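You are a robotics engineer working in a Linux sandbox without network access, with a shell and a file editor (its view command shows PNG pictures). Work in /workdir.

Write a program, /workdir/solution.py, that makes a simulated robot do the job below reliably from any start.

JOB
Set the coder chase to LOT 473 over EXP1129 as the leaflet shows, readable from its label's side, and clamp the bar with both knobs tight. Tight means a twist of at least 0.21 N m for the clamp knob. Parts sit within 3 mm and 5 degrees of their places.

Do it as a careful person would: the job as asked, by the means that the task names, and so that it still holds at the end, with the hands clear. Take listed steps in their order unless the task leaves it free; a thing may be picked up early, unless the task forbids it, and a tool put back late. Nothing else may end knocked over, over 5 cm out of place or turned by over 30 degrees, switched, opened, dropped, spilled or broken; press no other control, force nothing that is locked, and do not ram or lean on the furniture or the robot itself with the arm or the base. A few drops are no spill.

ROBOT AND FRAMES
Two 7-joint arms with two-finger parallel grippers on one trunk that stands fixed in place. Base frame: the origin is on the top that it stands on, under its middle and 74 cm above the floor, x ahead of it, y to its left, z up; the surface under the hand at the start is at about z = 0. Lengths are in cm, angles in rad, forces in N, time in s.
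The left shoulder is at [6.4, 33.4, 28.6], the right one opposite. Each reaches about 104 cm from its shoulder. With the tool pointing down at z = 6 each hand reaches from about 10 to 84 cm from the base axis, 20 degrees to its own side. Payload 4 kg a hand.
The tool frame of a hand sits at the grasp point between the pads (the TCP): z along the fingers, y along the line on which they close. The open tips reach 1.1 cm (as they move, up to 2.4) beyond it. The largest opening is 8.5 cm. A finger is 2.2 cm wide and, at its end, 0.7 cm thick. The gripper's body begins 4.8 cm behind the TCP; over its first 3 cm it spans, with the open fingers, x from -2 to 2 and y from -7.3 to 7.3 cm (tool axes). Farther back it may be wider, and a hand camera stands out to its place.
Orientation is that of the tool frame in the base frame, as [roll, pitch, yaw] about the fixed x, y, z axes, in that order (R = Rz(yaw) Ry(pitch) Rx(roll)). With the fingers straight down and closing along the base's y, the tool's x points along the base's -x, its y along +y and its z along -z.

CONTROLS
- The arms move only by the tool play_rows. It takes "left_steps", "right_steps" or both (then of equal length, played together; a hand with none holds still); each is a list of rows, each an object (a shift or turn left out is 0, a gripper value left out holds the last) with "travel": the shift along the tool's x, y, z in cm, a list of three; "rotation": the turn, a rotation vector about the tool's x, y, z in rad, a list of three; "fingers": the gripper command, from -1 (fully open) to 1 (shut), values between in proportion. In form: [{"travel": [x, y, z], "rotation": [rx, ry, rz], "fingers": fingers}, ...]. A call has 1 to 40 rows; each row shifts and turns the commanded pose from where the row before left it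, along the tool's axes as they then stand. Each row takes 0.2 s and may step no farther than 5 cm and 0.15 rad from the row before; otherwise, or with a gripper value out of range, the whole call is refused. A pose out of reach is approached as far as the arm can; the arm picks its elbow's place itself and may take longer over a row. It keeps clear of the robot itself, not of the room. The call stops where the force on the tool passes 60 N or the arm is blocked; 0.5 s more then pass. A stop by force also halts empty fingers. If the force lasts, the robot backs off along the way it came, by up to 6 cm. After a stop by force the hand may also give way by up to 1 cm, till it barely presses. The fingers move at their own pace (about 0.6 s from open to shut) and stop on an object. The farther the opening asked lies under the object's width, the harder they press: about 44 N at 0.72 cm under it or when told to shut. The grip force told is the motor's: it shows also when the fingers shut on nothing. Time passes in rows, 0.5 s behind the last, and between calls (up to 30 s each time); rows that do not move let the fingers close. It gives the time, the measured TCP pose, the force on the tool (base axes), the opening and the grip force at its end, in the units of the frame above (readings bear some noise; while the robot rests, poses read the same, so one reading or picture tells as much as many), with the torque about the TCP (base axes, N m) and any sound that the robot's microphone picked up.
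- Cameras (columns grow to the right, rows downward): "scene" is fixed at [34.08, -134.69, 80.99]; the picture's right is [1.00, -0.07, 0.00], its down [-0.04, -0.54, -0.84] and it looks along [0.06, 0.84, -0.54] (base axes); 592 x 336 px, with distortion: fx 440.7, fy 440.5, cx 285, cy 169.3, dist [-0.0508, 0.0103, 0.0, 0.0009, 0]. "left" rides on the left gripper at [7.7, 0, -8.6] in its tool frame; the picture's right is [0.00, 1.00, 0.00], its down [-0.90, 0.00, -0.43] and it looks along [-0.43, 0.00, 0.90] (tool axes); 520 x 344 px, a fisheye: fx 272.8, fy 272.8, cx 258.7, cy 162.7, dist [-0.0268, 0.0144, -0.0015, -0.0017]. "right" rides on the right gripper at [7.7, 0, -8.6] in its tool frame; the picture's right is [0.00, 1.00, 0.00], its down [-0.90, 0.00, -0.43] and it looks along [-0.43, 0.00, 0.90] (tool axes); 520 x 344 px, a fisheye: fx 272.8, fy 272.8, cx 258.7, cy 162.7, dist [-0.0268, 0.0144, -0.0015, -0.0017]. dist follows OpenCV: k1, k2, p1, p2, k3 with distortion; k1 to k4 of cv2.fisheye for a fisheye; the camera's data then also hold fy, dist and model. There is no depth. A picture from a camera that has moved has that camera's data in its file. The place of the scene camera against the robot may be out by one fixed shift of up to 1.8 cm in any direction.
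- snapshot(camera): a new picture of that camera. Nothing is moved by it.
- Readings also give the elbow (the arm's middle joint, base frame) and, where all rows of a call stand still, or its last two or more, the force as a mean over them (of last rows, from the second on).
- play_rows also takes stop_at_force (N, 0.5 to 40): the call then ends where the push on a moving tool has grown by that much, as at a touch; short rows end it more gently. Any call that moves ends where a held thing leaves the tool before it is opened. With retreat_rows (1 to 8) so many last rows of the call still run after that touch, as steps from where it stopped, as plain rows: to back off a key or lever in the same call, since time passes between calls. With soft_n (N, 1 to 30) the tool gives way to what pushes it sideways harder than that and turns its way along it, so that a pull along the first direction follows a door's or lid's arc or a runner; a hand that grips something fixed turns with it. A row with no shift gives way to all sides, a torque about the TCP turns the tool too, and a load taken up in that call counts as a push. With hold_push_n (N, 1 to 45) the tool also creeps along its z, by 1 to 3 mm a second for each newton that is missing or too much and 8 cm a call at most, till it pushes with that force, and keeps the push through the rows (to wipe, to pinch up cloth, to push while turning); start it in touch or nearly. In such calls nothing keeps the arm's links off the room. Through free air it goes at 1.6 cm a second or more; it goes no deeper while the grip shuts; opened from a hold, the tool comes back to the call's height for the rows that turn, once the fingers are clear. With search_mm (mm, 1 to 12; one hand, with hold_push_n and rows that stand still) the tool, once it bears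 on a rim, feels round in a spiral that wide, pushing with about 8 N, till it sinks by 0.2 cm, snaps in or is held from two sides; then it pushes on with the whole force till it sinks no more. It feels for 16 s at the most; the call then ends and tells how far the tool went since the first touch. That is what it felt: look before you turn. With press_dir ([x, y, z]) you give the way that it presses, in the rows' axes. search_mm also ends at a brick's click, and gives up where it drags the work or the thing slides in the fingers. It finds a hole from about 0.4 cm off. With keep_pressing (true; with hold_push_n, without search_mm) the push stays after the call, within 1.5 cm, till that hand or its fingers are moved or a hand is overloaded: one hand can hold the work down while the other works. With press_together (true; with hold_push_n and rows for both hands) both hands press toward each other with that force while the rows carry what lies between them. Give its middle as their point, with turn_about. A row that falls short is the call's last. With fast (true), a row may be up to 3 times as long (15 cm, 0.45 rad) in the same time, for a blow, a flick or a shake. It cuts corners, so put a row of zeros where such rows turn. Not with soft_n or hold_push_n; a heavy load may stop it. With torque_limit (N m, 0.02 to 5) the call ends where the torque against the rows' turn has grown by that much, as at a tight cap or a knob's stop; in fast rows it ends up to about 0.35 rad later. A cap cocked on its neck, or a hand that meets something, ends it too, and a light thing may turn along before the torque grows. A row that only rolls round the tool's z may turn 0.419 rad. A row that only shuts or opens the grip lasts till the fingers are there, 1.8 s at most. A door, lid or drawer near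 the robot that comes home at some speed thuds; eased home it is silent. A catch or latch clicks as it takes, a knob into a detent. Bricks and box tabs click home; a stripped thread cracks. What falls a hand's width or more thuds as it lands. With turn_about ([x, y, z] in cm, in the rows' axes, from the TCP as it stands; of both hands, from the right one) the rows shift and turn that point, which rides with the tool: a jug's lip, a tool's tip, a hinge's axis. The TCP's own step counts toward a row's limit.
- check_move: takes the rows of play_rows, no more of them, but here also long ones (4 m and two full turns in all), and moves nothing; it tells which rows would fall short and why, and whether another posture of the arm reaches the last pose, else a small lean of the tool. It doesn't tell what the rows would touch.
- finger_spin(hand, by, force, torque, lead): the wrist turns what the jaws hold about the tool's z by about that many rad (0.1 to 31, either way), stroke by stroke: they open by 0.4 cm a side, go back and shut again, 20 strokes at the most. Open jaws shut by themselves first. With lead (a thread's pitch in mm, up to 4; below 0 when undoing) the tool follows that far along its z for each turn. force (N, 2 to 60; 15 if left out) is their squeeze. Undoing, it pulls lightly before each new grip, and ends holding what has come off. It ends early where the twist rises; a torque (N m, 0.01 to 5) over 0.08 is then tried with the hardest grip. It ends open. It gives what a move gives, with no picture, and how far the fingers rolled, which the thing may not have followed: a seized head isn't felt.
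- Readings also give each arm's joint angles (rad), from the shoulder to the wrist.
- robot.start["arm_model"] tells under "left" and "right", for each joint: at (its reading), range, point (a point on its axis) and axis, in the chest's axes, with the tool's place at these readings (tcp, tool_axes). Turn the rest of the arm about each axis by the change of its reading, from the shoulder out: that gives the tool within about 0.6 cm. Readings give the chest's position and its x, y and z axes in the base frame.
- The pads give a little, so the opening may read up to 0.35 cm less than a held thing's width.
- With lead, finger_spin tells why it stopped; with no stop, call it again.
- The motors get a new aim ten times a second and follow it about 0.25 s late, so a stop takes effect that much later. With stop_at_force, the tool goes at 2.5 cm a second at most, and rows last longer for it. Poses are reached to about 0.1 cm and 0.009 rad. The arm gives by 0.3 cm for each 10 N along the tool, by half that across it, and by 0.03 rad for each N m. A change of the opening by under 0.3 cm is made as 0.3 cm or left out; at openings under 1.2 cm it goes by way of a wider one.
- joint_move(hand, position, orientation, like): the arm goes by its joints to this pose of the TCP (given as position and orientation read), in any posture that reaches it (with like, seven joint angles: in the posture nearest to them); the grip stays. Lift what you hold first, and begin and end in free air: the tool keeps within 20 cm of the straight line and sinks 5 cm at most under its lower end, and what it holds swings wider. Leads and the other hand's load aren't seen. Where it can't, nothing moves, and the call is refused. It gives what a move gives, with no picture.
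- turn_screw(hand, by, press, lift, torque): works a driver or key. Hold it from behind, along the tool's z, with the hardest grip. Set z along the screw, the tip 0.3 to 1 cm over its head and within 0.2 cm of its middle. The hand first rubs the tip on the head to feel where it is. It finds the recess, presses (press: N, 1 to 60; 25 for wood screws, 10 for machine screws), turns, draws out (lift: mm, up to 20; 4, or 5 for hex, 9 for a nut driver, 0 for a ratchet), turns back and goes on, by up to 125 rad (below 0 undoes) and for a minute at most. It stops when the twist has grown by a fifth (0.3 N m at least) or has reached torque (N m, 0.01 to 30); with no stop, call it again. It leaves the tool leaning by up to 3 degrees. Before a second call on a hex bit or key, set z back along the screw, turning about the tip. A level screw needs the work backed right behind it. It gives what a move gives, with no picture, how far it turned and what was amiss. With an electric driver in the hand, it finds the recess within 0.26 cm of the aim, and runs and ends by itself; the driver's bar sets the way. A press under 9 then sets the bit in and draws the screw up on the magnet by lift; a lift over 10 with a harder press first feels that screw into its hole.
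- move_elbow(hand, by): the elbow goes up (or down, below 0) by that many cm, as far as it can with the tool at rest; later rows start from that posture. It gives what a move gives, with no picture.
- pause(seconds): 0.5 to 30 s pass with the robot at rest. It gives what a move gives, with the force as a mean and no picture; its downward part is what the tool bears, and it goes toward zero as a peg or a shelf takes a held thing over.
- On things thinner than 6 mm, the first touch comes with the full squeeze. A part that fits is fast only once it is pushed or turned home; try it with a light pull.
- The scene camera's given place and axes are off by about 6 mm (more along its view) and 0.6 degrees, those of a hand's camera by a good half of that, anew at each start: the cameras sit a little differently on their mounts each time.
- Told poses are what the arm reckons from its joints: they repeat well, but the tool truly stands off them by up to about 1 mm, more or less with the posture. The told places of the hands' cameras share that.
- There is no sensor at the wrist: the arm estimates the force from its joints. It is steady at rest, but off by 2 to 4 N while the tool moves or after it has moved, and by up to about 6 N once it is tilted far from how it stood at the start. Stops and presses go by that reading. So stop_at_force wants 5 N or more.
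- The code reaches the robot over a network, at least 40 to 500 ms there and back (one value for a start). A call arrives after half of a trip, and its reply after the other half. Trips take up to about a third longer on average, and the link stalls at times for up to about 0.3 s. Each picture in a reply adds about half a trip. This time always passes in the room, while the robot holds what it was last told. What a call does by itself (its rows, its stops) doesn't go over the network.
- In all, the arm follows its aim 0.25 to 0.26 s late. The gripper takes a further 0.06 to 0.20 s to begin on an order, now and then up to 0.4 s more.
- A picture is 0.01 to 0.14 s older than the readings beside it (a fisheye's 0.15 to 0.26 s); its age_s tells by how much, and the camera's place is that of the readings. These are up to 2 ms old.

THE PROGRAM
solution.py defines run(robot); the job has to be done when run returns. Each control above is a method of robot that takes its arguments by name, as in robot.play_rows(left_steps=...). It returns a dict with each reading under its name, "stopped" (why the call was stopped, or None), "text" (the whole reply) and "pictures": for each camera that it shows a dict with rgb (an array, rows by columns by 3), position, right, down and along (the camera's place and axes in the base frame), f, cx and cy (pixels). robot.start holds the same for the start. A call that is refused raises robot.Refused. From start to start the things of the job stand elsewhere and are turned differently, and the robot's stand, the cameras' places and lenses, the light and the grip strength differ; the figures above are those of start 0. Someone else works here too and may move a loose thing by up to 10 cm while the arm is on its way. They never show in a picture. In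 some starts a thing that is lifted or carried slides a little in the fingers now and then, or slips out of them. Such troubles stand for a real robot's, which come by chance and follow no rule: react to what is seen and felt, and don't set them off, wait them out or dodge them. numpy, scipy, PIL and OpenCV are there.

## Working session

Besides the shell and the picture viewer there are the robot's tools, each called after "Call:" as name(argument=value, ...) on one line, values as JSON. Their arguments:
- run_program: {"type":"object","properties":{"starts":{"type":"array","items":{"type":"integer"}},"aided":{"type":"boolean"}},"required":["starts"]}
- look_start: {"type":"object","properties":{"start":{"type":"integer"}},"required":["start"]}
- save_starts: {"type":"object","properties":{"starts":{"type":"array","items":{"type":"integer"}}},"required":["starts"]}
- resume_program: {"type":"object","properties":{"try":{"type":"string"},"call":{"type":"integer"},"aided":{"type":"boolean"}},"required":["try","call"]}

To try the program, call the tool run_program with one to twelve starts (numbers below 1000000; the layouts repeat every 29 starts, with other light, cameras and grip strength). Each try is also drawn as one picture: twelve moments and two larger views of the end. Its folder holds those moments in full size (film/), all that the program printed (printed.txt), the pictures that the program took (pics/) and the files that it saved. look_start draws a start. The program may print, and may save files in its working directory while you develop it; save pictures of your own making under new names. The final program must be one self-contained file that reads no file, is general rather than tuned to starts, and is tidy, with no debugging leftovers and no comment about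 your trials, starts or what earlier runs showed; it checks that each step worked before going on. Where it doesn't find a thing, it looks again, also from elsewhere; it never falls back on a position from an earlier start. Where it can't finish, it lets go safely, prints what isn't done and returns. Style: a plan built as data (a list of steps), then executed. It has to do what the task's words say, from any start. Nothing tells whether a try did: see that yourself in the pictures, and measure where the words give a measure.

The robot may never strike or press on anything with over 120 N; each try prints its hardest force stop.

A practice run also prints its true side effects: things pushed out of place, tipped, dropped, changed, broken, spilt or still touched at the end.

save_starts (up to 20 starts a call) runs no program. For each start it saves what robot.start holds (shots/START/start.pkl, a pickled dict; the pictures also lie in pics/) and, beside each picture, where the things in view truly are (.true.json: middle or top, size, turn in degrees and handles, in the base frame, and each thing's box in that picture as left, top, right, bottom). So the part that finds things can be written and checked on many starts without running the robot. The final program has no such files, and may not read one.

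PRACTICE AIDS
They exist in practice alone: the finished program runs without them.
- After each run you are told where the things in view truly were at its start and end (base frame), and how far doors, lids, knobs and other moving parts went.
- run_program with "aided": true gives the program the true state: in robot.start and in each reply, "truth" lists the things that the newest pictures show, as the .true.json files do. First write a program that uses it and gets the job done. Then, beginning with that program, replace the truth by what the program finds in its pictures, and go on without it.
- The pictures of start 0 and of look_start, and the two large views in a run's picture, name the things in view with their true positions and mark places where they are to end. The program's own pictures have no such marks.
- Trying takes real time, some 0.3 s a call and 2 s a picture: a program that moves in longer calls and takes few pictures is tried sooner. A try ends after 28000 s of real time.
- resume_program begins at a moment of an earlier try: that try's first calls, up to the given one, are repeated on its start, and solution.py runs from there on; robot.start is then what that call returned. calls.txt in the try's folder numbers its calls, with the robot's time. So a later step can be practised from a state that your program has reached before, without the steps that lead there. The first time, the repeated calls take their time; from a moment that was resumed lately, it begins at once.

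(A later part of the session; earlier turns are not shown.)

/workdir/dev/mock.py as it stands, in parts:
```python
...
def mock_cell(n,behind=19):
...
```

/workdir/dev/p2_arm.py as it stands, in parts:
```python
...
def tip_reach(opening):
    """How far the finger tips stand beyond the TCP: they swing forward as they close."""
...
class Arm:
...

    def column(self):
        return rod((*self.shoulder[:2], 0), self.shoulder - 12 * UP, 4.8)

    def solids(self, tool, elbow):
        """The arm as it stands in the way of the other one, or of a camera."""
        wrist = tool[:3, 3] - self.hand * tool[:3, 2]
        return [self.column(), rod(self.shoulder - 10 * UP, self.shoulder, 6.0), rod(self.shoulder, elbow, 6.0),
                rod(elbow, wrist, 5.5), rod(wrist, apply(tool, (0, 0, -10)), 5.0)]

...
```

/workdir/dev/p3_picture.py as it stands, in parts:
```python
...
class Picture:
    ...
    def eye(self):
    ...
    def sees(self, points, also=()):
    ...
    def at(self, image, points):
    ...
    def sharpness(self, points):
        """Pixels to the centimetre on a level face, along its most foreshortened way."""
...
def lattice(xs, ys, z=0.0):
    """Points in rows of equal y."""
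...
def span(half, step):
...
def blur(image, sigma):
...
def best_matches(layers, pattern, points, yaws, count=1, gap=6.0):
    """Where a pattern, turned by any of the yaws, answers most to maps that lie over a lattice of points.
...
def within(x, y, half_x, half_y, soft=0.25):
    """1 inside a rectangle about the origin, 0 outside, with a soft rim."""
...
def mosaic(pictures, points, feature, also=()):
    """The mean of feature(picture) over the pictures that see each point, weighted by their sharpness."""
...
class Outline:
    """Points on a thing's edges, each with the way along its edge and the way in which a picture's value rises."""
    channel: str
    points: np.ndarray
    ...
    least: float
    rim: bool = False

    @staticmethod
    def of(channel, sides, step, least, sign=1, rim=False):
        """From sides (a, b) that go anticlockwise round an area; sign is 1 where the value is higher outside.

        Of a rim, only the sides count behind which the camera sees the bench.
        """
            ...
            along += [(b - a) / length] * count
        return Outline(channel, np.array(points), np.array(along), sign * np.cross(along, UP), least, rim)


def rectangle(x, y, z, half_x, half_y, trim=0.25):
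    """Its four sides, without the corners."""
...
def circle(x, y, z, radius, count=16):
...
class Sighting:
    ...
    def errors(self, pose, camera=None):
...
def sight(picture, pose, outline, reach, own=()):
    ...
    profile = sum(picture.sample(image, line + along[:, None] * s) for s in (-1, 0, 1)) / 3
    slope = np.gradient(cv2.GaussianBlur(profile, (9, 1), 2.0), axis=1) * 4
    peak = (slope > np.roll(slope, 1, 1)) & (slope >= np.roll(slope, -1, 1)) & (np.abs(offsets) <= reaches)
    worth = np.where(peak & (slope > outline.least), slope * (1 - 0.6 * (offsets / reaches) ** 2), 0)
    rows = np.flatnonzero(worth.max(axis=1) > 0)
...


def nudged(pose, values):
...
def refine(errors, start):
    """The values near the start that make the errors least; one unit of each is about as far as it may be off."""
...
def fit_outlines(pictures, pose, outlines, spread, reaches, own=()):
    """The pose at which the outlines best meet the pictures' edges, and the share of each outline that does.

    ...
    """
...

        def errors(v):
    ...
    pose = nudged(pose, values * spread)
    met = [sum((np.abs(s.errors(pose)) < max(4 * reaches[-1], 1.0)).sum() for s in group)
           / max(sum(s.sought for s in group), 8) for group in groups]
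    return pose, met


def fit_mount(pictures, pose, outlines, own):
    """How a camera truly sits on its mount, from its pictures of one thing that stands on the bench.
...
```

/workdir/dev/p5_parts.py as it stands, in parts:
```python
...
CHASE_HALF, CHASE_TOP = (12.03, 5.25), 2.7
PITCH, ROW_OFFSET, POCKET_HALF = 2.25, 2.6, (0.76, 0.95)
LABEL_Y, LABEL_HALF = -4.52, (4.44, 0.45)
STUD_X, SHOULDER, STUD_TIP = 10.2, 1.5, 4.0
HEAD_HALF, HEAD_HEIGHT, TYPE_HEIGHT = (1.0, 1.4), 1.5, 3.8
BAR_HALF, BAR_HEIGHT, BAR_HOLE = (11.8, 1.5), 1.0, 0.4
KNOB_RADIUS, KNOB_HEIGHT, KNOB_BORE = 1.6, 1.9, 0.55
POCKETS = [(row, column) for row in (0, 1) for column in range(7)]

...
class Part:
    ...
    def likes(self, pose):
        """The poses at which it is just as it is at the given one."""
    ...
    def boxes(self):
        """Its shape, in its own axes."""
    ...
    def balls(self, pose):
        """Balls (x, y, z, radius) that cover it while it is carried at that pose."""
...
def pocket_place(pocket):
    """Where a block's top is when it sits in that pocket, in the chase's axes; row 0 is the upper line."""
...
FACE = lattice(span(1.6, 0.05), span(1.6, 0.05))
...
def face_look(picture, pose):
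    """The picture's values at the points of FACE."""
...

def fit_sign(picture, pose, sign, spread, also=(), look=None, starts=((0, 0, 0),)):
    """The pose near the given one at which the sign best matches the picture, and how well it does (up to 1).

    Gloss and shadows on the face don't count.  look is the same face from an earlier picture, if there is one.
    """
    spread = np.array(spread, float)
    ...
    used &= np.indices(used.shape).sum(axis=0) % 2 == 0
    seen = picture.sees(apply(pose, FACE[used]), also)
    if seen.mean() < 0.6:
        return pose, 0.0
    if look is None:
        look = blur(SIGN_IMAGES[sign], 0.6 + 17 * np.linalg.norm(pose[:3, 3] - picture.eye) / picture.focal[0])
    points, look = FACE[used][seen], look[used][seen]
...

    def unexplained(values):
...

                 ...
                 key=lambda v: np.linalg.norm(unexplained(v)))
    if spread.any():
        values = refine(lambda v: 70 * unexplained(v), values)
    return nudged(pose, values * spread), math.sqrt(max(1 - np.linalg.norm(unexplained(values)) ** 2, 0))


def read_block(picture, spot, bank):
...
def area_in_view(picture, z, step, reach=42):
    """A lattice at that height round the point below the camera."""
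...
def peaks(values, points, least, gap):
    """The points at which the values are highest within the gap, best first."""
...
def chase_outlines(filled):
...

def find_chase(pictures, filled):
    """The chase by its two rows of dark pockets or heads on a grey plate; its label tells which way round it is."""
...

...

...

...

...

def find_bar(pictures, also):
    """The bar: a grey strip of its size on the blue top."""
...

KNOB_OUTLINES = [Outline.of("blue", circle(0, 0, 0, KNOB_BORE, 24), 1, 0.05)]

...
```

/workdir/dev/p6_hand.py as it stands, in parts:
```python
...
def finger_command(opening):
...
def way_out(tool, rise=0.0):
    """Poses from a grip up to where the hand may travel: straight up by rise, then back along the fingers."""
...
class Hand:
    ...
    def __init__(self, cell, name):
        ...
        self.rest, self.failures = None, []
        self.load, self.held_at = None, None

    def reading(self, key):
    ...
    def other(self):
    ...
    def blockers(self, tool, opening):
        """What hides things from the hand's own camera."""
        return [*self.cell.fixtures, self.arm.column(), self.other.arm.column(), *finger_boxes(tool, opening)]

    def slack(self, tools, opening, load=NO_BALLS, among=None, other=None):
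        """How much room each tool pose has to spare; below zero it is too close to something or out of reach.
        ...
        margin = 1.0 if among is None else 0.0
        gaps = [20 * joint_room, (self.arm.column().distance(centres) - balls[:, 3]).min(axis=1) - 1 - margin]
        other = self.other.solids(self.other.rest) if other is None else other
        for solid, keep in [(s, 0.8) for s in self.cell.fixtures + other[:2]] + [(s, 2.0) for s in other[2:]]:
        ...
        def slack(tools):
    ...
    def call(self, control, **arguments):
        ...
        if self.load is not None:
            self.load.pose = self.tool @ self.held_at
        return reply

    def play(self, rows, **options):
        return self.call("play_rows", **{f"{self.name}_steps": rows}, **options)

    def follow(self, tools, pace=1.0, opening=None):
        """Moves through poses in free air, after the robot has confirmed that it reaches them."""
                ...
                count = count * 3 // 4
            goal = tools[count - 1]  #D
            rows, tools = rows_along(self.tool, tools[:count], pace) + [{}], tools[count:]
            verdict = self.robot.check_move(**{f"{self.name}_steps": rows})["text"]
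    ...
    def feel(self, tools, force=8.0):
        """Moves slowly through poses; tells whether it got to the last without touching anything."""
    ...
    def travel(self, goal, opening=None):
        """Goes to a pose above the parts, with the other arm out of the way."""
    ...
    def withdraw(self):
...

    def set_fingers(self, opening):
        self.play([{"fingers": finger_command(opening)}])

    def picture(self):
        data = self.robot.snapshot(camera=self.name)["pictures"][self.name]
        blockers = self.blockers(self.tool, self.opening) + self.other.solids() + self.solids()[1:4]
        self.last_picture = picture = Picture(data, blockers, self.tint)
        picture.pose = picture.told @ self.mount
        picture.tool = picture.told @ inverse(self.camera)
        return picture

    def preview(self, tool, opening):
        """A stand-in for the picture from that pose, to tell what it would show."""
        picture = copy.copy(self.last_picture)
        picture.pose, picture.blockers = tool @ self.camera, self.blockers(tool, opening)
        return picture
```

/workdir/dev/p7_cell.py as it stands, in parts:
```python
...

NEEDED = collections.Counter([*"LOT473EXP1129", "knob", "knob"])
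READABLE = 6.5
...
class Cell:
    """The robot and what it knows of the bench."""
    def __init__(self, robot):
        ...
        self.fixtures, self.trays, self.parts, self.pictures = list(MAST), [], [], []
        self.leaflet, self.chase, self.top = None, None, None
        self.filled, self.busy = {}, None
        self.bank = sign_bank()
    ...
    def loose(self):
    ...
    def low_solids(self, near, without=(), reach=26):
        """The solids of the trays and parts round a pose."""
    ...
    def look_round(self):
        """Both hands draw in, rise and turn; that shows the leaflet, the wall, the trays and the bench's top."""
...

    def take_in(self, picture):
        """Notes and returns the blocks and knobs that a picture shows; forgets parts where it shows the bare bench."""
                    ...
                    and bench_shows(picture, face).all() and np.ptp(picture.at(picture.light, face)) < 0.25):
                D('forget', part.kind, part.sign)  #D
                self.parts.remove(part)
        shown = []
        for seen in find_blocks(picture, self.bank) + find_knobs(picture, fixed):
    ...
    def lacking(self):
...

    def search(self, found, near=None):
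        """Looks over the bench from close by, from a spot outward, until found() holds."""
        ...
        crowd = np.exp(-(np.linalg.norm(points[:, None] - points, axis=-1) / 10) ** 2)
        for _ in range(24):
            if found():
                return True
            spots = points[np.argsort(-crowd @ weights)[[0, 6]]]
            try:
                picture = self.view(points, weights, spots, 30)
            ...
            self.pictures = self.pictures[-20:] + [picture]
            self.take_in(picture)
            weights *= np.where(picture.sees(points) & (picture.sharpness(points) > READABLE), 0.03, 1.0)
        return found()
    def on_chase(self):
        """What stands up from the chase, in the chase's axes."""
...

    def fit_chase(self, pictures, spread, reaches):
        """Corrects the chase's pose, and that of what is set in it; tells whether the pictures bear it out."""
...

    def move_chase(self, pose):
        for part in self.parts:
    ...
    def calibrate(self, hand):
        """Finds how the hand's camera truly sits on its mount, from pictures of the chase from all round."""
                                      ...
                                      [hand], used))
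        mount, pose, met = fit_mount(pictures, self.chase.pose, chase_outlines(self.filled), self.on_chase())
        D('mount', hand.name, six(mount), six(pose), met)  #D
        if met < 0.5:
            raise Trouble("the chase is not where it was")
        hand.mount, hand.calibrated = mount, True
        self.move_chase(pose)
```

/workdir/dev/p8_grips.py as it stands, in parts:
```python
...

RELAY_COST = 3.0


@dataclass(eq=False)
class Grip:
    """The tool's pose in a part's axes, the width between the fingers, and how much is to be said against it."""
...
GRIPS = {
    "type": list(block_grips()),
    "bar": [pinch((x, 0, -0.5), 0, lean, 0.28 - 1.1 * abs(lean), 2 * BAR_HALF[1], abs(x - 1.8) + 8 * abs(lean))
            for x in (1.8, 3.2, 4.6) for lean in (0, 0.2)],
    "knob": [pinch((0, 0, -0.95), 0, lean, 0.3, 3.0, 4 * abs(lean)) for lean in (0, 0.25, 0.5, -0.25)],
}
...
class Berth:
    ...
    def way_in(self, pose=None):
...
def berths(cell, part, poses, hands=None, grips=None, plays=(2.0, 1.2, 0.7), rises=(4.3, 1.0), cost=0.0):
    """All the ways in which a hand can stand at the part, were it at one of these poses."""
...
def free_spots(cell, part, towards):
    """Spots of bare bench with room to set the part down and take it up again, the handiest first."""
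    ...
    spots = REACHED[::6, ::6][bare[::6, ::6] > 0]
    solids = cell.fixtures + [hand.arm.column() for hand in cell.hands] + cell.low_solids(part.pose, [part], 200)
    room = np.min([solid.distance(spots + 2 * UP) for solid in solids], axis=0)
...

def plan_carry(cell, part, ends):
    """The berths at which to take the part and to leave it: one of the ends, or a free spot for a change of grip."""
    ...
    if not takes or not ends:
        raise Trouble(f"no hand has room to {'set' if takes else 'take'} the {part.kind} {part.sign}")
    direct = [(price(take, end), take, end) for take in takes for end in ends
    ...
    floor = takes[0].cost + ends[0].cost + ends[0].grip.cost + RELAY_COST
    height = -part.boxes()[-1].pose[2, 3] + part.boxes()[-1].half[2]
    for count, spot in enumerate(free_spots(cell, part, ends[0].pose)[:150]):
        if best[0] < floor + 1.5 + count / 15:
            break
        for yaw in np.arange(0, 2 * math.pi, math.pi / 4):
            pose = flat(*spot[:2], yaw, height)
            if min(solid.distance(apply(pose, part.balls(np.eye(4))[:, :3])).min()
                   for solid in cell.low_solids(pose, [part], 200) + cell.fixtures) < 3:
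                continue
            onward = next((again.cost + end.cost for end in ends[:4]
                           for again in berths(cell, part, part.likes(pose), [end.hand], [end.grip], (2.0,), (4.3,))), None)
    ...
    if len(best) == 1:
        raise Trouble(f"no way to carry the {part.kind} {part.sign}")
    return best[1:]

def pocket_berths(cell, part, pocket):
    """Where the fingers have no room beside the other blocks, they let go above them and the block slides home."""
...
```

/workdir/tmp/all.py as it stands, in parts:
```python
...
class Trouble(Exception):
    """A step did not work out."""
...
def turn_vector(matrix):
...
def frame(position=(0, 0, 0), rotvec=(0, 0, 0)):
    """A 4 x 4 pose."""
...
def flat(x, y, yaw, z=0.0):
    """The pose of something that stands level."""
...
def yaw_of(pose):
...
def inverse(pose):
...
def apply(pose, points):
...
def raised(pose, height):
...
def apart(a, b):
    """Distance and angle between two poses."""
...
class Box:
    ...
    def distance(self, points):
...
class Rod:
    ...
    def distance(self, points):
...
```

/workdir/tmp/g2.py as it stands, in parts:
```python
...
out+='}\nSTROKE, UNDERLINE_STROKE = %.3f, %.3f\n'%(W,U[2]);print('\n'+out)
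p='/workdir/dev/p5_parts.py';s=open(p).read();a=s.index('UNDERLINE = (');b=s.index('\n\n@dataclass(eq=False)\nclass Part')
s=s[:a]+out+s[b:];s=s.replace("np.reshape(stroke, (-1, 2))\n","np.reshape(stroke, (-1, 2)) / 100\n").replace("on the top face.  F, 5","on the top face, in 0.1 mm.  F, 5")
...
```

View /workdir/tmp/v.png

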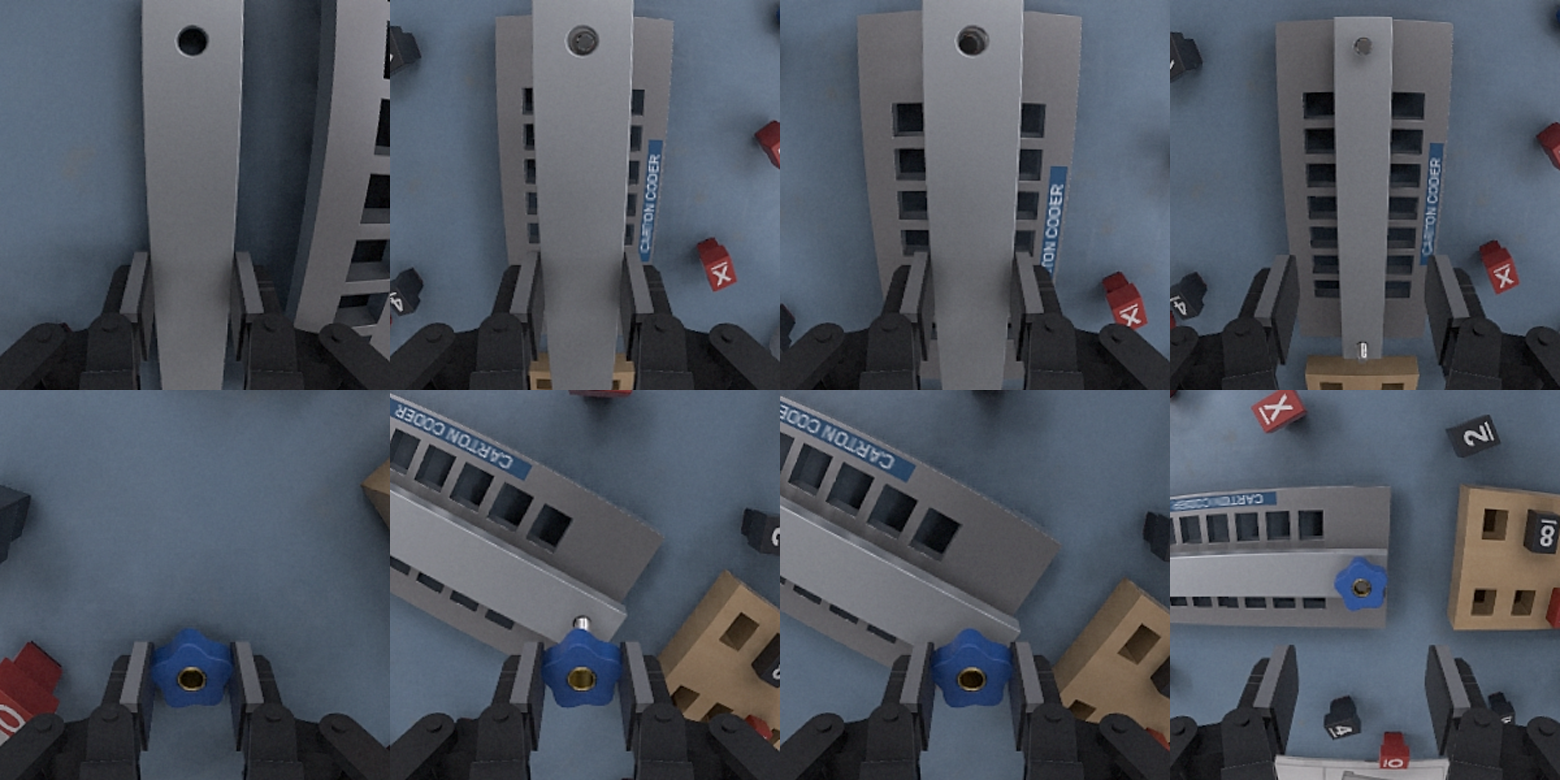

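```bash
cd /workdir; python3 - <<'E'
def sub(p,*pairs):
    s=open(p).read()
    for a,b in pairs:
        assert s.count(a)==1,(p,a,s.count(a))
        s=s.replace(a,b)
    open(p,'w').write(s)
def cut(p,a,b,new):
    s=open(p).read();i=s.index(a);j=s.index(b,i) if b else len(s)
    open(p,'w').write(s[:i]+new+s[j:])

sub('dev/p2_arm.py',('''    def column(self):
        return rod((*self.shoulder[:2], 0), self.shoulder - 12 * UP, 4.8)
''','''    def column(self):
        return [rod((*self.shoulder[:2], 0), self.shoulder - 12 * UP, 4.8),
                rod(self.shoulder - 10 * UP, self.shoulder, 6.0)]
'''),('''        return [self.column(), rod(self.shoulder - 10 * UP, self.shoulder, 6.0), rod(self.shoulder, elbow, 6.0),
                rod(elbow, wrist, 5.5), rod(wrist, apply(tool, (0, 0, -10)), 5.0)]''','''        return self.column() + [rod(self.shoulder, elbow, 6.0), rod(elbow, wrist, 5.5),
                                rod(wrist, apply(tool, (0, 0, -10)), 5.0)]'''))

sub('dev/p3_picture.py',('''    rim: bool = False

    @staticmethod''','''    rim: bool = False
    either: bool = False

    @staticmethod'''),
('''sign is 1 where the value is higher outside.

        Of a rim''','''sign is 1 where the value is higher outside.

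        With sign 0 it may be higher on either side.  Of a rim'''),
('''        return Outline(channel, np.array(points), np.array(along), sign * np.cross(along, UP), least, rim)''',
'''        rising = (sign or 1) * np.cross(along, UP)
        return Outline(channel, np.array(points), np.array(along), rising, least, rim, not sign)'''),
('''axis=1) * 4
''','''axis=1) * 4
    slope = np.abs(slope) if outline.either else slope
'''),
('''    met = [sum((np.abs(s.errors(pose)) < max(4 * reaches[-1], 1.0)).sum() for s in group)
           / max(sum(s.sought for s in group), 8) for group in groups]
    return pose, met
''','''    met = [sum((np.abs(s.errors(pose)) < max(4 * reaches[-1], 1.0)).sum() for s in group)
           / max(sum(s.sought for s in group), 8) for group in groups]
    return pose, np.array(met)
'''))

cut('dev/p5_parts.py','def find_chase(','def find_bar(','''def find_chase(pictures):
    """The chase by its two rows of dark pockets or heads on a grey plate, and how well it shows (100 is plainly)."""
    points = REACHED + CHASE_TOP * UP

    def dark(picture):
        return np.clip(picture.at(blur(picture.light, 9) - picture.light, points), -0.3, 0.3)

    def grey(picture):
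        return np.abs(picture.at(picture.blue, points) + 0.3) < 0.18

    def plate(x, y, yaw):
        rows, top = within(x, np.abs(y) - ROW_OFFSET, 3.5 * PITCH, POCKET_HALF[1]), within(x, y, *CHASE_HALF)
        around = within(x, y, CHASE_HALF[0] + 1.5, CHASE_HALF[1] + 1.5)
        return 4 * (rows - top * rows.sum() / top.sum()), 0.5 * (2 * top - around - rows)
    plate.radius = 15.5

    layers = [mosaic(pictures, points, feature)[0] for feature in (dark, grey)]
    score, pose = best_matches(layers, plate, points, np.radians(np.arange(0, 180, 2)))[0]
    return label_in_front(pictures, raised(pose, CHASE_TOP)), score


def label_in_front(pictures, pose):
    """The chase's pose, turned half round if its blue label shows on the other side."""
    def blueness(way):
        strip = apply(way, lattice(span(LABEL_HALF[0], 0.2), span(0.8, 0.2) + LABEL_Y))
        return mosaic(pictures, strip, lambda p: np.clip(p.at(p.blue, strip) - 0.08, 0, 0.2))[0].mean()

    return max((pose @ flat(0, 0, yaw) for yaw in (0, math.pi)), key=blueness)


BAR_RIM = Outline.of("blue", rectangle(0, 0, 0, *BAR_HALF), 0.7, 0.02, rim=True)
BAR_EDGES = Outline.of("light", rectangle(0, 0, 0, *BAR_HALF), 0.5, 0.03, 0, rim=True)
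BAR_HOLES = Outline.of("light", circle(-STUD_X, 0, 0, BAR_HOLE) + circle(STUD_X, 0, 0, BAR_HOLE), 1, 0.04)


''')
cut('dev/p5_parts.py','KNOB_OUTLINES = ',None,'''KNOB_BRASS = Outline.of("blue", circle(0, 0, 0, KNOB_BORE, 24), 1, 0.05)


def fit_knob(picture, pose, spread, starts):
    """The pose near the given one at which the knob's brass bore meets the picture, and how well it does."""
    ring = np.array([corner for corner, _ in circle(0, 0, 0, 1.0)])
    blue = [picture.at(picture.blue, apply(pose, np.array(starts)[:, None] + ring * radius)).mean(axis=1)
            for radius in (0.15, 0.4, 0.8)]
    start = starts[np.argmax(2 * blue[2] - blue[0] - blue[1])]
    pose, met = fit_outlines([picture], pose @ frame(start), [KNOB_BRASS], spread, (0.25, 0.15))
    return pose, met[0]


def find_knobs(picture, also):
    """The knobs that a picture shows: round spots of a deeper blue than the bench's, with a brass bore."""
    points = area_in_view(picture, KNOB_HEIGHT - 0.4, 0.2, min(42, 1.4 * picture.eye[2]))
    deep = picture.at(picture.blue, points) > 0.25
    starts, knobs = lattice(span(1, 0.1), span(1, 0.1)).reshape(-1, 3), []
    for spot in peaks(blur(deep, 4.0) * (picture.sharpness(points) > 3.5), points, 0.45, 2.0):
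        if picture.sees(spot + lattice((-1, 1), (-1, 1)), also).all():
            pose, match = fit_knob(picture, frame((*spot[:2], KNOB_HEIGHT)), (0.3, 0.3, 0, 0, 0, 0), starts)
            knobs.append(Part("knob", pose, "", match, picture.sharpness(spot)))
    return knobs


def fit_part(picture, part, pose, spread):
    """The part's pose in a picture from close by, and whether it truly shows there.

    spread says how far the given pose may be off along and about the part's own axes.
    """
    steps = [span(2.5 * s, 0.15) if s > 0.12 else [0] for s in spread[:3]]
    starts = list(itertools.product(*steps))
    if part.kind == "type":
        pose, match = fit_sign(picture, pose, part.sign, spread, part.look, starts)
    elif part.kind == "knob":
        pose, match = fit_knob(picture, pose, spread, starts)
    else:
        reaches = [reach for reach in (1.2, 0.6, 0.3, 0.15) if reach <= 2 * max(spread[1], spread[2] / 2, 0.15)]
        pose, met = fit_outlines([picture], pose, [BAR_RIM, BAR_EDGES, BAR_HOLES], spread, reaches)
        D('  bar met', met)  #D
        match = max(met[:2])
    D('  fit', part.kind, part.sign, match)  #D
    return pose, match > {"type": 0.85, "knob": 0.55, "bar": 0.65}[part.kind]
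''')
sub('dev/p5_parts.py',('def fit_sign(picture, pose, sign, spread, also=(), look=None,','def fit_sign(picture, pose, sign, spread, look=None,'),
('picture.sees(apply(pose, FACE[used]), also)','picture.sees(apply(pose, FACE[used]))'),
('''    if spread.any():
        values = refine(lambda v: 70 * unexplained(v), values)
    return nudged(pose, values * spread), math.sqrt(max(1 - np.linalg.norm(unexplained(values)) ** 2, 0))
''','''    values = refine(lambda v: 70 * unexplained(v), values)
    stayed, moved = (math.sqrt(max(1 - np.linalg.norm(unexplained(v)) ** 2, 0)) for v in (np.zeros(6), values))
    return (pose, stayed) if known and stayed > moved - 0.01 else (nudged(pose, values * spread), moved)
'''),('''    if look is None:
''','''    known = look is not None
    if not known:
'''),
('''look is the same face from an earlier picture, if there is one.
''','''look is the same face from an earlier picture, if there is one; where
    that shows the block to be just where it was, the pose stays.
'''))

sub('dev/p6_hand.py',("        self.load, self.held_at = None, None\n","        self.berth, self.load, self.held_at = None, None, None\n"),
("*self.cell.fixtures, self.arm.column(), self.other.arm.column(), *finger","*self.cell.fixtures, *self.arm.column(), *self.other.arm.column(), *finger"),
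("        gaps = [20 * joint_room, (self.arm.column().distance(centres) - balls[:, 3]).min(axis=1) - 1 - margin]\n",
"        gaps = [20 * joint_room] + [(solid.distance(centres) - balls[:, 3]).min(axis=1) - 1 - margin\n                                    for solid in self.arm.column()]\n"),
('''            self.load.pose = self.tool @ self.held_at
        return reply
''','''            self.load.pose = self.tool @ self.held_at
            if self.opening < self.berth.grip.width - 0.7:
                part, self.load = self.load, None
                self.cell.forget(part)
                raise Trouble(f"{part} slipped out of the fingers")
        return reply
'''),
("            goal = tools[count - 1]  #D\n",""),
('''    def set_fingers(self, opening):
        self.play([{"fingers": finger_command(opening)}])
''','''    def set_fingers(self, opening):
        self.play([{"fingers": finger_command(opening)}])

    def leave(self):
        """Goes up from its berth, the way that has room, to where it may travel."""
        top = self.berth.way_in()[0][2, 3]
        if self.tool[2, 3] < top - 0.5:
            way = way_out(self.tool, self.berth.rise)
            self.follow(way[1:max(np.count_nonzero(way[:, 2, 3] < top + 0.3), 2)], 0.5)

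    def let_go(self):
        self.load = None
        self.set_fingers(self.berth.opening)
        self.leave()
'''),
("self.other.solids() + self.solids()[1:4]","self.other.solids() + self.solids()[2:4]"))
sub('dev/p8_grips.py',("[hand.arm.column() for hand in cell.hands]","[hand.arm.column()[0] for hand in cell.hands]"),
('''raise Trouble(f"no hand has room to {'set' if takes else 'take'} the {part.kind} {part.sign}")''','''raise Trouble(f"no hand has room to {'set' if takes else 'take'} {part}")'''),
('''f"no way to carry the {part.kind} {part.sign}"''','''f"there is no way to carry {part}"'''))

sub('dev/p7_cell.py',('"knob", "knob"])','"bar", "knob", "knob"])'),
("self.filled, self.busy = {}, None","self.filled, self.last_seen, self.busy = {}, {}, None"),
('''                D('forget', part.kind, part.sign)  #D
                self.parts.remove(part)
''','''                self.forget(part)
'''),
('''    def take_in(self, picture):''','''    def forget(self, part):
        """The part is not where it was thought to be; older pictures would mislead the search for it."""
        D('forget', str(part), xyy(part.pose))  #D
        if part in self.parts:
            self.parts.remove(part)
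        self.last_seen[part.sign or part.kind], self.pictures = part.pose, []

    def take_in(self, picture):'''),
('''        for _ in range(24):
            if found():
                return True
''','''        for _ in range(24):
            self.spot_plates()
            if found():
                return True
'''),
('''            self.take_in(picture)
            weights *=''','''            if self.chase in self.parts:
                self.take_in(picture)
            weights *='''),
('''    def search(self, found, near=None):''','''    def spot_plates(self):
        """Tells the chase and the bar, where they are not known, from all the latest pictures together."""
        if self.pictures and self.chase not in self.parts:
            pose, score = find_chase(self.pictures)
            D('chase', xyy(pose), score)  #D
            if score > 70:
                self.move_chase(pose)
                self.parts = [part for part in self.parts if part.placed
                              or self.chase.solids()[0].distance(part.pose[:3, 3] * (1, 1, 0)) > 0] + [self.chase]
        if self.pictures and self.chase in self.parts and self.lacking()["bar"]:
            pose, score = find_bar(self.pictures, self.chase.solids() + self.trays)
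            D('bar', xyy(pose), score)  #D
            if score > 80:
                self.parts.append(Part("bar", pose))

    def search(self, found, near=None):'''),
("self.leaflet, self.chase, self.top = None, None, None","self.leaflet, self.top, self.chase = None, None, Part(\"chase\", np.eye(4))"))
cut('dev/p7_cell.py','    def fit_chase(','    def move_chase(','''    def fit_chase(self, picture):
        """Corrects the chase's pose, and that of what is set in it, from a picture taken above it."""
        pose, met = fit_outlines([picture], self.chase.pose, chase_outlines(self.filled),
                                 (0.3, 0.3, 0.02, 0.001, 0.001, 0.02), (0.5, 0.25, 0.15), self.on_chase())
        D('chase fit', six(inverse(self.chase.pose) @ pose), met)  #D
        if met[:2].sum() < (1.1 if len(self.filled) < 8 else 0.55):
            self.forget(self.chase)
            raise Trouble("the chase is not where it was")
        self.move_chase(pose)

''')
sub('dev/p7_cell.py',('''        mount, pose, met = fit_mount(pictures, self.chase.pose, chase_outlines''','''        pose = self.chase.pose if self.filled else label_in_front(pictures, self.chase.pose)
        mount, pose, met = fit_mount(pictures, pose, chase_outlines'''),
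('''        if met < 0.5:
''','''        if met < 0.5:
            self.forget(self.chase)
'''))
cut('dev/p8_grips.py','def pocket_berths(',None,'''def spare_berth(cell, hand):
    """Where the hand can stand the part that it holds on the bench."""
    part, grip = hand.load, Grip(inverse(hand.held_at), hand.berth.grip.width, 0)
    for spot in free_spots(cell, part, part.pose)[:100]:
        poses = standing_poses(cell, part, spot)
        found = poses and berths(cell, part, poses, [hand], [grip], (2.0,), (4.3,))
        if found:
            return min(found, key=lambda berth: berth.cost + apart(berth.pose, part.pose)[1])
    raise Trouble(f"there is no room to put {part} down")


def pocket_berths(cell, part, seat):
    """Where the fingers have no room beside the other blocks, they let go above them and the block slides home."""
    found = berths(cell, part, [seat], plays=(0.8,), rises=(3.0,))
    for short in (1.15, 1.5):
        early = berths(cell, part, [raised(seat, short)], plays=(0.8,), rises=(3 - short,), cost=4 * short)
        found += [berth for berth in early if not any(b.hand is berth.hand and b.grip is berth.grip for b in found)]
    return sorted(found, key=lambda berth: berth.cost)


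def bar_berths(cell, part, seat):
    return berths(cell, part, part.likes(seat), plays=(1.2,), rises=(3.3,))


def knob_berths(cell, part, seat):
    """The hand has to stand upright over the stud, with room for a stroke before and behind it."""
    def has_room(berth):
        tools = np.array([berth.pose @ berth.grip.tool @ flat(0, 0, roll) for roll in span(STROKE_ANGLE / 2, 0.2)])
        return berth.hand.slack(tools, berth.opening, among=cell.low_solids(seat, [part]))[0:].min() > 0

    return list(filter(has_room, berths(cell, part, part.likes(seat), None, GRIPS["knob"][:1], (1.2,), (2.2,))))
''')
sub('dev/p8_grips.py',("RELAY_COST = 3.0\n","RELAY_COST = 3.0\nSTROKE_ANGLE = 2 * math.pi / 5\n"),("[0:].min()",".min()"),
('''    height = -part.boxes()[-1].pose[2, 3] + part.boxes()[-1].half[2]
''',''),
('''        for yaw in np.arange(0, 2 * math.pi, math.pi / 4):
            pose = flat(*spot[:2], yaw, height)
            if min(solid.distance(apply(pose, part.balls(np.eye(4))[:, :3])).min()
                   for solid in cell.low_solids(pose, [part], 200) + cell.fixtures) < 3:
                continue
''','''        for pose in standing_poses(cell, part, spot):
'''),
('''def plan_carry(''','''def standing_poses(cell, part, spot):
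    """The poses in which the part has room to stand at that spot."""
    solids = cell.low_solids(frame(spot), [part]) + cell.fixtures
    poses = [flat(*spot[:2], yaw, HEIGHTS[part.kind]) for yaw in np.arange(0, 2 * math.pi, math.pi / 4)]
    return [pose for pose in poses if min(solid.distance(part.balls(pose)[:, :3]).min() for solid in solids) > 3]


def plan_carry('''))
sub('dev/p5_parts.py',("POCKETS = [","HEIGHTS = {\"type\": TYPE_HEIGHT, \"bar\": BAR_HEIGHT, \"knob\": KNOB_HEIGHT}\nPOCKETS = ["))
E
cat > dev/p9_job.py <<'E'

# ---------------------------------------------------------------- handling the parts

ON_THE_BENCH = (0.2, 0.2, 0, 0, 0, 0.05)


def wanted(cell, kind, sign=""):
    """A loose part of that kind; it is looked for if none is known."""
    def known():
        return [part for part in cell.loose() if (part.kind, part.sign) == (kind, sign)]

    if not cell.search(known, cell.last_seen.get(sign or kind)):
        raise Trouble(f"{Part(kind, None, sign)} is not in sight")
    return max(known(), key=lambda part: part.match)


def look_at(cell, hand, part):
    """Corrects the pose of a loose part from a picture taken above it."""
    picture, name = hand.picture(), str(part)
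    shows = part in cell.take_in(picture)
    if part.kind == "bar" and part in cell.parts:
        part.pose, shows = fit_part(picture, part, part.pose, (1, 1, 0, 0, 0, 0.1))
    if not shows:
        cell.forget(part)
    if not shows or str(part) != name:
        raise Trouble(f"{name} is not where it was")


def take(cell, part, berth):
    """Looks at the part from above it, grips it where it now is and lifts it."""
    hand, part.pose, part.look = berth.hand, berth.pose, None
    hand.travel(berth.way_in()[0], berth.opening)
    look_at(cell, hand, part)
    D('take', hand.name, str(part), six(inverse(berth.pose) @ part.pose), xyy(part.pose), part.match, berth.opening, six(berth.grip.tool))  #D
    again = berths(cell, part, [part.pose], [hand], [berth.grip])
    if not again or max(np.divide(apart(part.pose, berth.pose), (2.5, 0.4))) > 1:
        raise Trouble(f"{part} has to be taken in another way")
    hand.berth = berth = again[0]
    way = berth.way_in()
    hand.follow(way[:6], 0.6, berth.opening)
    if hand.feel(way[6:]):
        hand.set_fingers(0)
        D('gripped', hand.opening, hand.reading("gripper_force"))  #D
        picture = hand.picture()
        pose, shows = fit_part(picture, part, part.pose, ON_THE_BENCH)
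        if shows and -0.45 < hand.opening - berth.grip.width < 0.25:
            hand.load, hand.held_at = part, inverse(picture.tool) @ pose
            if part.kind == "type":
                hand.held_at[:3, :3] = berth.grip.tool[:3, :3].T
                part.look = face_look(picture, picture.tool @ hand.held_at)
            D('held', six(berth.grip.tool @ hand.held_at))  #D
            hand.leave()
            return
    hand.let_go()
    raise Trouble(f"{part} was not gripped")


def measure_load(hand):
    """Corrects where the held part sits in the fingers, between which it can slide and turn; returns the picture."""
    picture, part = hand.picture(), hand.load
    expected, across = picture.tool @ hand.held_at, np.abs(hand.held_at[1, :3])
    spread = np.r_[(0.12, 0.12, 0.5) * (1.1 - across), 0.005 + across * (0.01 if part.kind == "knob" else 0.1)]
    pose, shows = fit_part(picture, part, expected, spread)
    D('load', six(inverse(expected) @ pose))  #D
    if shows:
        hand.held_at = inverse(picture.tool) @ pose
    picture.blockers += Part(part.kind, picture.tool @ hand.held_at).solids()
    return picture, shows


def set_down(cell, berth):
    """Stands the held part on the bench."""
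    hand, part = berth.hand, berth.hand.load
    hand.travel(berth.way_in()[0])
    picture, _ = measure_load(hand)
    cell.take_in(picture)
    if not berths(cell, part, [berth.pose], [hand], [berth.grip], (1.2,), (berth.rise,)):
        raise Trouble(f"the place for {part} is taken")
    hand.berth = berth
    way = way_out(berth.pose @ inverse(hand.held_at), berth.rise)[::-1]
    hand.follow(way[:6], 0.6)
    hand.feel([*way[6:], raised(way[-1], -0.3)], 6)
    hand.let_go()
    part.pose = berth.pose


def bring(cell, part, seat, berths_for):
    """Gets the part into a hand with a grip that suits its seat, which is given in the chase's axes.

    The hand ends above the seat.
    """
    for _ in range(6):
        ends = berths_for(cell, part, cell.chase.pose @ seat)
        start, end = plan_carry(cell, part, ends)
        if not start.hand.calibrated:
            cell.calibrate(start.hand)
            continue
        take(cell, part, start)
        if end in ends:
            end.hand.travel(end.way_in()[0])
            end.hand.berth = end
            return end.hand
        set_down(cell, end)
    raise Trouble(f"{part} cannot be brought to its place")


def lower_into_place(cell, hand, entry, beyond=0.0):
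    """Lowers the held part to its berth, feeling for the way in where it meets an edge entry above that."""
    part, berth = hand.load, hand.berth
    place = inverse(cell.chase.pose) @ berth.pose
    for _ in range(3):
        picture, shows = measure_load(hand)
        cell.fit_chase(picture)
        goal = cell.chase.pose @ place @ inverse(hand.held_at)
        way = way_out(goal, berth.rise)[::-1]
        if not shows or apart(goal, berth.pose @ berth.grip.tool)[1] > 0.25:
            raise Trouble(f"{part} has slid too far in the fingers")
        hand.follow([tool for tool in way if tool[2, 3] > goal[2, 3] + entry + 0.5], 0.5)
        hand.feel([raised(goal, -beyond)])
        if (hand.tool - goal)[2, 3] > entry / 2:
            hand.play([{}] * 2, hold_push_n=6, search_mm=4, press_dir=(-hand.tool[2, :3]).tolist())
            D('searched', six(inverse(goal) @ hand.tool), [(k, v) for k, v in cell.readings.items() if not k.startswith(('left', 'right', 'chest', 'text', 'pict'))])  #D
        if (hand.tool - goal)[2, 3] < entry / 2:
            return
        hand.leave()
    raise Trouble(f"{part} does not go into its place")


def check_seat(cell, hand, part, seat):
    """How high the part stands above its seat, as the hand's camera shows it; None if it isn't there."""
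    part.look, seat = None, cell.chase.pose @ seat
    pose, shows = fit_part(hand.picture(), part, seat, (0.04, 0.04, 0.5, 0.003, 0.003, 0.02))
    D('seated', six(inverse(seat) @ pose), shows)  #D
    return (pose - seat)[2, 3] if shows else None


def press_home(cell, hand, seat):
    """Pushes a block down with the shut fingers."""
    tool = hand.tool
    tool[:3, 3] = (cell.chase.pose @ seat)[:3, 3] - tip_reach(0) * tool[:3, 2]
    hand.set_fingers(0)
    hand.follow([raised(tool, 4)], 0.5)
    hand.feel([tool], 12)
    hand.leave()
    hand.set_fingers(hand.berth.opening)


def recover(cell):
    """After a trouble, the hands end empty and above the parts, and the chase's place is known."""
    for hand in cell.hands:
        if hand.berth:
            hand.play([{}])
            hand.leave()
    if cell.leaflet is not None and not cell.search(lambda: cell.chase in cell.parts, cell.last_seen.get("chase")):
        raise Trouble("the chase is not in sight")
    for hand in cell.hands:
        if hand.load:
            set_down(cell, spare_berth(cell, hand))


# ---------------------------------------------------------------- the steps of the job

LEAD, THREAD_LENGTH, TWIST = 0.125, 0.75, 0.35


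def survey(cell):
    cell.look_round()
    cell.search(lambda: cell.chase in cell.parts and not cell.lacking())
    if cell.chase not in cell.parts:
        raise Trouble("the chase is not in sight")


def set_type(cell, sign, pocket):
    part, seat = wanted(cell, "type", sign), pocket_place(pocket)
    hand = bring(cell, part, seat, pocket_berths)
    short = (hand.berth.pose - cell.chase.pose @ seat)[2, 3]
    lower_into_place(cell, hand, TYPE_HEIGHT - HEAD_HEIGHT - short)
    hand.let_go()
    height = check_seat(cell, hand, part, seat)
    if height is not None and height > 0.45:
        press_home(cell, hand, seat)
        height = check_seat(cell, hand, part, seat)
    if height is None or height > 0.45:
        cell.forget(part)
        raise Trouble(f"{part} does not sit in its pocket")
    part.pose, part.placed, cell.filled[pocket] = cell.chase.pose @ seat, True, part


def lay_bar(cell):
    part, seat = wanted(cell, "bar"), frame((0, 0, SHOULDER + BAR_HEIGHT))
    hand = bring(cell, part, seat, bar_berths)
    lower_into_place(cell, hand, STUD_TIP - SHOULDER, 0.2)
    hand.let_go()
    height = check_seat(cell, hand, part, seat)
    if height is None or height > 0.45:
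        cell.forget(part)
        raise Trouble("the bar does not lie on the type")
    part.pose, part.placed = cell.chase.pose @ seat, True


def turn_tight(hand):
    """Turns the knob between the fingers stroke by stroke; tells whether the twist rose to TWIST three times over."""
    middle, turned, stops = hand.tool, 0.0, 0
    while stops < 3 and turned < 2 * math.pi * (THREAD_LENGTH / LEAD + 3):
        sunk = min(turned / (2 * math.pi) * LEAD, THREAD_LENGTH)
        start = middle @ flat(0, 0, -STROKE_ANGLE / 2, sunk)
        back, count = inverse(hand.tool) @ start, 12 if stops else 5
        rows = [{"fingers": finger_command(hand.berth.opening)}]
        rows += [{"travel": (back[:3, 3] / 5).tolist(), "rotation": (turn_vector(back[:3, :3]) / 5).tolist()}] * 5
        hand.play(rows)
        hand.set_fingers(0)
        if hand.opening < 2 * KNOB_RADIUS - 0.7:
            return False
        rows = [{"rotation": [0, 0, STROKE_ANGLE / count]}] * count
        stopped = hand.play(rows, torque_limit=TWIST)["stopped"]
        stops = stops + 1 if stopped else 0
        turned += yaw_of(inverse(start) @ hand.tool)
        D('stroke', turned, stops, hand.opening, hand.reading("moment")[2], hand.reading("contact_force"), hand.reading("joint angles")[2], six(inverse(middle) @ hand.tool)[:3])  #D
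    return stops == 3


def screw_knob(cell, x):
    part, seat = wanted(cell, "knob"), frame((x, 0, SHOULDER + BAR_HEIGHT + KNOB_HEIGHT))
    hand = bring(cell, part, raised(seat, THREAD_LENGTH), knob_berths)
    lower_into_place(cell, hand, STUD_TIP - SHOULDER - BAR_HEIGHT - THREAD_LENGTH, 0.3)
    hand.load = None
    tight = turn_tight(hand)
    hand.let_go()
    height = check_seat(cell, hand, part, seat)
    if height is None or height > 0.35 or not tight:
        cell.forget(part)
        raise Trouble("the knob is not tight")
    part.pose, part.placed = cell.chase.pose @ seat, True


def clear_hands(cell):
    for hand in cell.hands:
        hand.withdraw()


LINES = ("LOT 473", "EXP1129")
PLAN = [
    ("find the parts", survey),
    *((f"set {sign} in line {row + 1}", set_type, sign, (row, column))
      for row, line in enumerate(LINES) for column, sign in enumerate(line) if sign != " "),
    ("lay the bar over the studs", lay_bar),
    ("tighten the left knob", screw_knob, -STUD_X),
    ("tighten the right knob", screw_knob, STUD_X),
    ("clear the hands", clear_hands),
]


def attempt(cell, name, step, *arguments):
    """Does a step, and does it again after a trouble; tells whether it is done."""
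    for count in range(8):
        try:
            if count:
                recover(cell)
            step(cell, *arguments)
            return True
        except Trouble as trouble:
            print(f"{name}: {trouble}")
            D('TROUBLE', trouble)  #D
    return False


def run(robot):
    cell = Cell(robot)
    for index, step in enumerate(PLAN):
        if SKIP(cell, index): continue  #D
        if not attempt(cell, *step):
            for last_step in (recover, clear_hands):
                with contextlib.suppress(Trouble):
                    last_step(cell)
            print("Not done:", "; ".join(name for name, *_ in PLAN[index:]))
            return
    print("The chase is set and clamped.")
E
cat > dev/wrap.py <<'E'
import pickle,time,os
_run=run
_LOG=open('log.txt','w');_N=[0]
def D(*a):
    print(*[np.round(x,3).tolist() if isinstance(x,(np.ndarray,float)) else x for x in a],file=_LOG,flush=True)
def xyy(T): return np.array([T[0,3],T[1,3],T[2,3],math.degrees(yaw_of(T))])
def six(T): return np.r_[T[:3,3],np.degrees(turn_vector(T[:3,:3]))]
RESUME=globals().get('RESUME');ONLY=globals().get('ONLY')
def SKIP(cell,index):
    if RESUME:
        if index<RESUME[1]: return True
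        if index==RESUME[1]:
            class U(pickle.Unpickler):
                def persistent_load(s,k): return {'robot':cell.robot,'cell':cell,'bank':cell.bank}.get(k) if k in('robot','cell','bank') else globals()[k]
            vars(cell).update(U(open(f'/workdir/runs/{RESUME[0]}/state{index}.pkl','rb')).load())
            cell.readings=cell.robot.start if 'left_position' in cell.robot.start else cell.readings
    if ONLY and index not in ONLY: return True
    D('=====',index,PLAN[index][0],cell.readings['time'],'call',_N[0])
    if index:
        class P(pickle.Pickler):
            def persistent_id(s,o):
                if o is cell.robot: return 'robot'
                if o is cell: return 'cell'
                if o is cell.bank: return 'bank'
                if isinstance(o,type) and globals().get(o.__name__) is o and o.__module__==Cell.__module__: return o.__name__
        d=dict(vars(cell));d['pictures']=[];d['readings']={k:v for k,v in cell.readings.items() if k!='pictures'}
        keep=[h.last_picture for h in cell.hands]
        for h in cell.hands:
            h.last_picture=p=copy.copy(h.last_picture);p.rgb=np.zeros(p.rgb.shape[:2]+(0,));p.blue=p.light=None
        P(open(f'state{index}.pkl','wb')).dump(d)
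        for h,p in zip(cell.hands,keep): h.last_picture=p
def run(robot):
    rec=[];t0=time.time()
    def pack(r):
        r=dict(r)
        if r.get('pictures'): r['pictures']={c:{**d,'rgb':cv2.imencode('.png',d['rgb'])[1]} for c,d in r['pictures'].items()}
        return r
    class R:
        start=robot.start; Refused=robot.Refused
        def __getattr__(s,k):
            def f(**a):
                _N[0]+=1
                try: r=getattr(robot,k)(**a)
                except robot.Refused as e:
                    rec.append((k,a,str(e)));D('#',len(rec),k,'REFUSED',e);raise
                rec.append((k,a,pack(r)))
                if r.get('sound') or r.get('sounds'): D('#',len(rec),'SOUND',r.get('sound') or r.get('sounds'))
                if k=='check_move':
                    if 'fall short' in r['text']: D('#',len(rec),r['text'][:5],r['text'].split('(',1)[-1][:100])
                elif k=='snapshot': D('#',len(rec),'snap',a['camera'])
                elif k!='play_rows' or r.get('stopped'): D('#',len(rec),k,{x:y for x,y in a.items() if 'steps' not in x and x not in('position','orientation','like')},(r.get('stopped') or '').split('; the commanded')[0][:160],r.get('time'))
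                return r
            return f
    r=R()
    if RESUME:
        r.start={**pickle.load(open(f'/workdir/runs/{RESUME[0]}/rec.pkl','rb'))['start'],**{k:v for k,v in robot.start.items() if k not in('pictures','arm_model')}}
        r.start['pictures']={c:{**d,'rgb':cv2.imdecode(d['rgb'],1)} for c,d in r.start['pictures'].items()}
    try: _run(r)
    finally:
        D('real',round(time.time()-t0),'cpu',round(time.process_time()))
        pickle.dump({'start':pack(r.start),'rec':rec},open('rec.pkl','wb'))
E
printf '\nONLY=[0,14,15,16,17]\n' > dev/x.py; dev/build.sh dev/x.py; python3 -m pyflakes solution.py 2>/dev/null | head; python3 tmp/m.py 20 2>&1 | tail -3
```

```text
1868 solution.py
    return [solid for solid in solids if solid.distance(near[:3, 3]) < reach]
                                                        ~~~~^^^^^^^
TypeError: tuple indices must be integers or slices, not tuple
```

```bash
cd /workdir; cat > tmp/m.py <<'E'
exec(open('/workdir/dev/mock.py').read())
ORDER=[('type',s,pocket_place(p),pocket_berths) for s,p in zip("LOT473EXP1129",[(0,c) for c in(0,1,2,4,5,6)]+[(1,c) for c in range(7)])]
ORDER+=[('bar','',frame((0,0,2.5)),bar_berths)]+[('knob','',frame((x,0,4.4+.75)),knob_berths) for x in(-10.2,10.2)]
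def gname(b):
    g=b.grip;return f"{b.hand.name[0]}{'L' if g.width>2.5 else 's'}{round(math.degrees(math.acos(min(1,-g.tool[2,2]))))}"
for n in map(int,sys.argv[2:]):
    m,c=mock_cell(n);t=time.time();out=[];c.chase.pose[2,3]=2.7
    for h in c.hands: h.calibrated=True
    for kind,sg,seat,bf in ORDER:
        part=([p for p in c.loose() if (p.kind,p.sign)==(kind,sg)] or [None])[0]
        if part is None and kind=='knob': part=Part('knob',knob0);c.parts.append(part)
        if part is None: continue
        if kind=='knob': knob0=part.pose
        s=(sg or kind)+':'
        try:
            for i in range(3 if kind!='type' or sys.argv[1]=='all' else 0):
                ends=bf(c,part,c.chase.pose@seat);a,b=plan_carry(c,part,ends);h=a.hand;h.berth=a
                m.r[h.name+'_gripper_width']=a.opening;h.travel(a.way_in()[0]);h.load,h.held_at=part,inverse(a.grip.tool);m.r[h.name+'_gripper_width']=a.grip.width
                h.travel(b.way_in()[0]);h.load=None;part.pose=b.pose
                s+=gname(a)+('' if b in ends else '>')+('^' if b in ends and b.rise<2 else '')+(f'({len(ends)})' if kind!='type' else '')
                if b in ends: break
        except Trouble as e:
            s+=' !!'+str(e)
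            for h in c.hands: h.load=None
        part.pose=c.chase.pose@seat;part.placed=True
        if s[-1]!=':': out.append(s)
    print(n,' '.join(out),f'{time.time()-t:.0f}s rows {m.rows*.2:.0f}s',flush=True)
E
timeout 500 python3 tmp/m.py rest $(seq 0 28) 2>&1 | tail -32
```

```text
0 bar:rL11(10) knob:rL0(18) knob:rL0(9) 3s rows 31s
1 bar:lL11(12) knob:lL14>(18)lL0(18) knob:lL14>(18)lL0(18) 6s rows 26s
2 bar:lL11(9) knob:lL0(18) knob:rL0(9) 2s rows 28s
3 bar:rL11(11) knob:rL0(18) knob:rL0(9) 1s rows 21s
4 bar:lL11(9) knob:lL0(18) knob:rL0(9) 1s rows 32s
5 bar:lL11(5) knob:lL0(1) knob:rL0(9) 1s rows 33s
6 bar:lL11(11) knob:lL0(18) knob:lL0>(9)rL0(9) 13s rows 30s
7 bar:rL11(10) knob:rL0(18) knob:rL0(9) 2s rows 21s
8 bar:rL11(11) knob:lL14>(18)lL0(18) knob:lL14>(9)rL0(9) 6s rows 43s
9 bar:rL11(12) knob:rL14>(18)rL0(18) knob:rL14>(18)lL0(18) 6s rows 62s
10 bar:lL11(9) knob:rL0(9) knob:lL0(5) 1s rows 34s
11 bar:rL11(12) knob:rL0(18) knob:rL0(9) 2s rows 19s
12 bar:lL11(12) knob:rL0(18) knob:rL0(18) 1s rows 34s
13 bar:lL11(9) knob: !!no hand has room to take the knob knob: !!no hand has room to take the knob 2s rows 14s
14 bar:lL11(5) knob:lL0(18) knob: !!no hand has room to set the knob 1s rows 21s
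15 bar:rL11(11) knob:lL0(18) knob:lL0>(9)rL0(9) 9s rows 34s
16 bar:lL11(10) knob:lL0(9) knob:lL0>(9)rL0(9) 3s rows 37s
17 bar:lL11(9) knob:lL0(18) knob:rL0(9) 1s rows 31s
18 bar:rL11(4) knob:lL0>(6)rL0(6) knob:lL0(9) 2s rows 41s
19 bar:rL11(12) knob:rL0(18) knob:rL0(9) 1s rows 22s
20 bar:lL11(11) knob:lL0(18) knob:rL0(9) 2s rows 29s
21 bar: !!no hand has room to take the bar knob:lL0(9) knob:lL0(18) 1s rows 18s
22 bar:rL11(11) knob:lL0(18) knob:lL0>(9)rL0(9) 9s rows 32s
23 bar:rL11(12) knob:lL14>(18)lL0(18) knob:lL14>(9)rL0(9) 4s rows 36s
24 bar:rL11(2) knob:rL0(18) knob:rL0(9) 2s rows 24s
25 bar:rL11(12) knob:lL0(18) knob:rL0(9) 2s rows 38s
26 bar:rL11(11) knob:lL14>(18)lL0(18) knob:lL14>(9)rL0(9) 8s rows 56s
27 bar:rL11(12) knob:rL0(18) knob:rL0(9) 2s rows 29s
28 bar:rL11(9) knob:lL0(9) knob:rL0(9) 2s rows 34s
```

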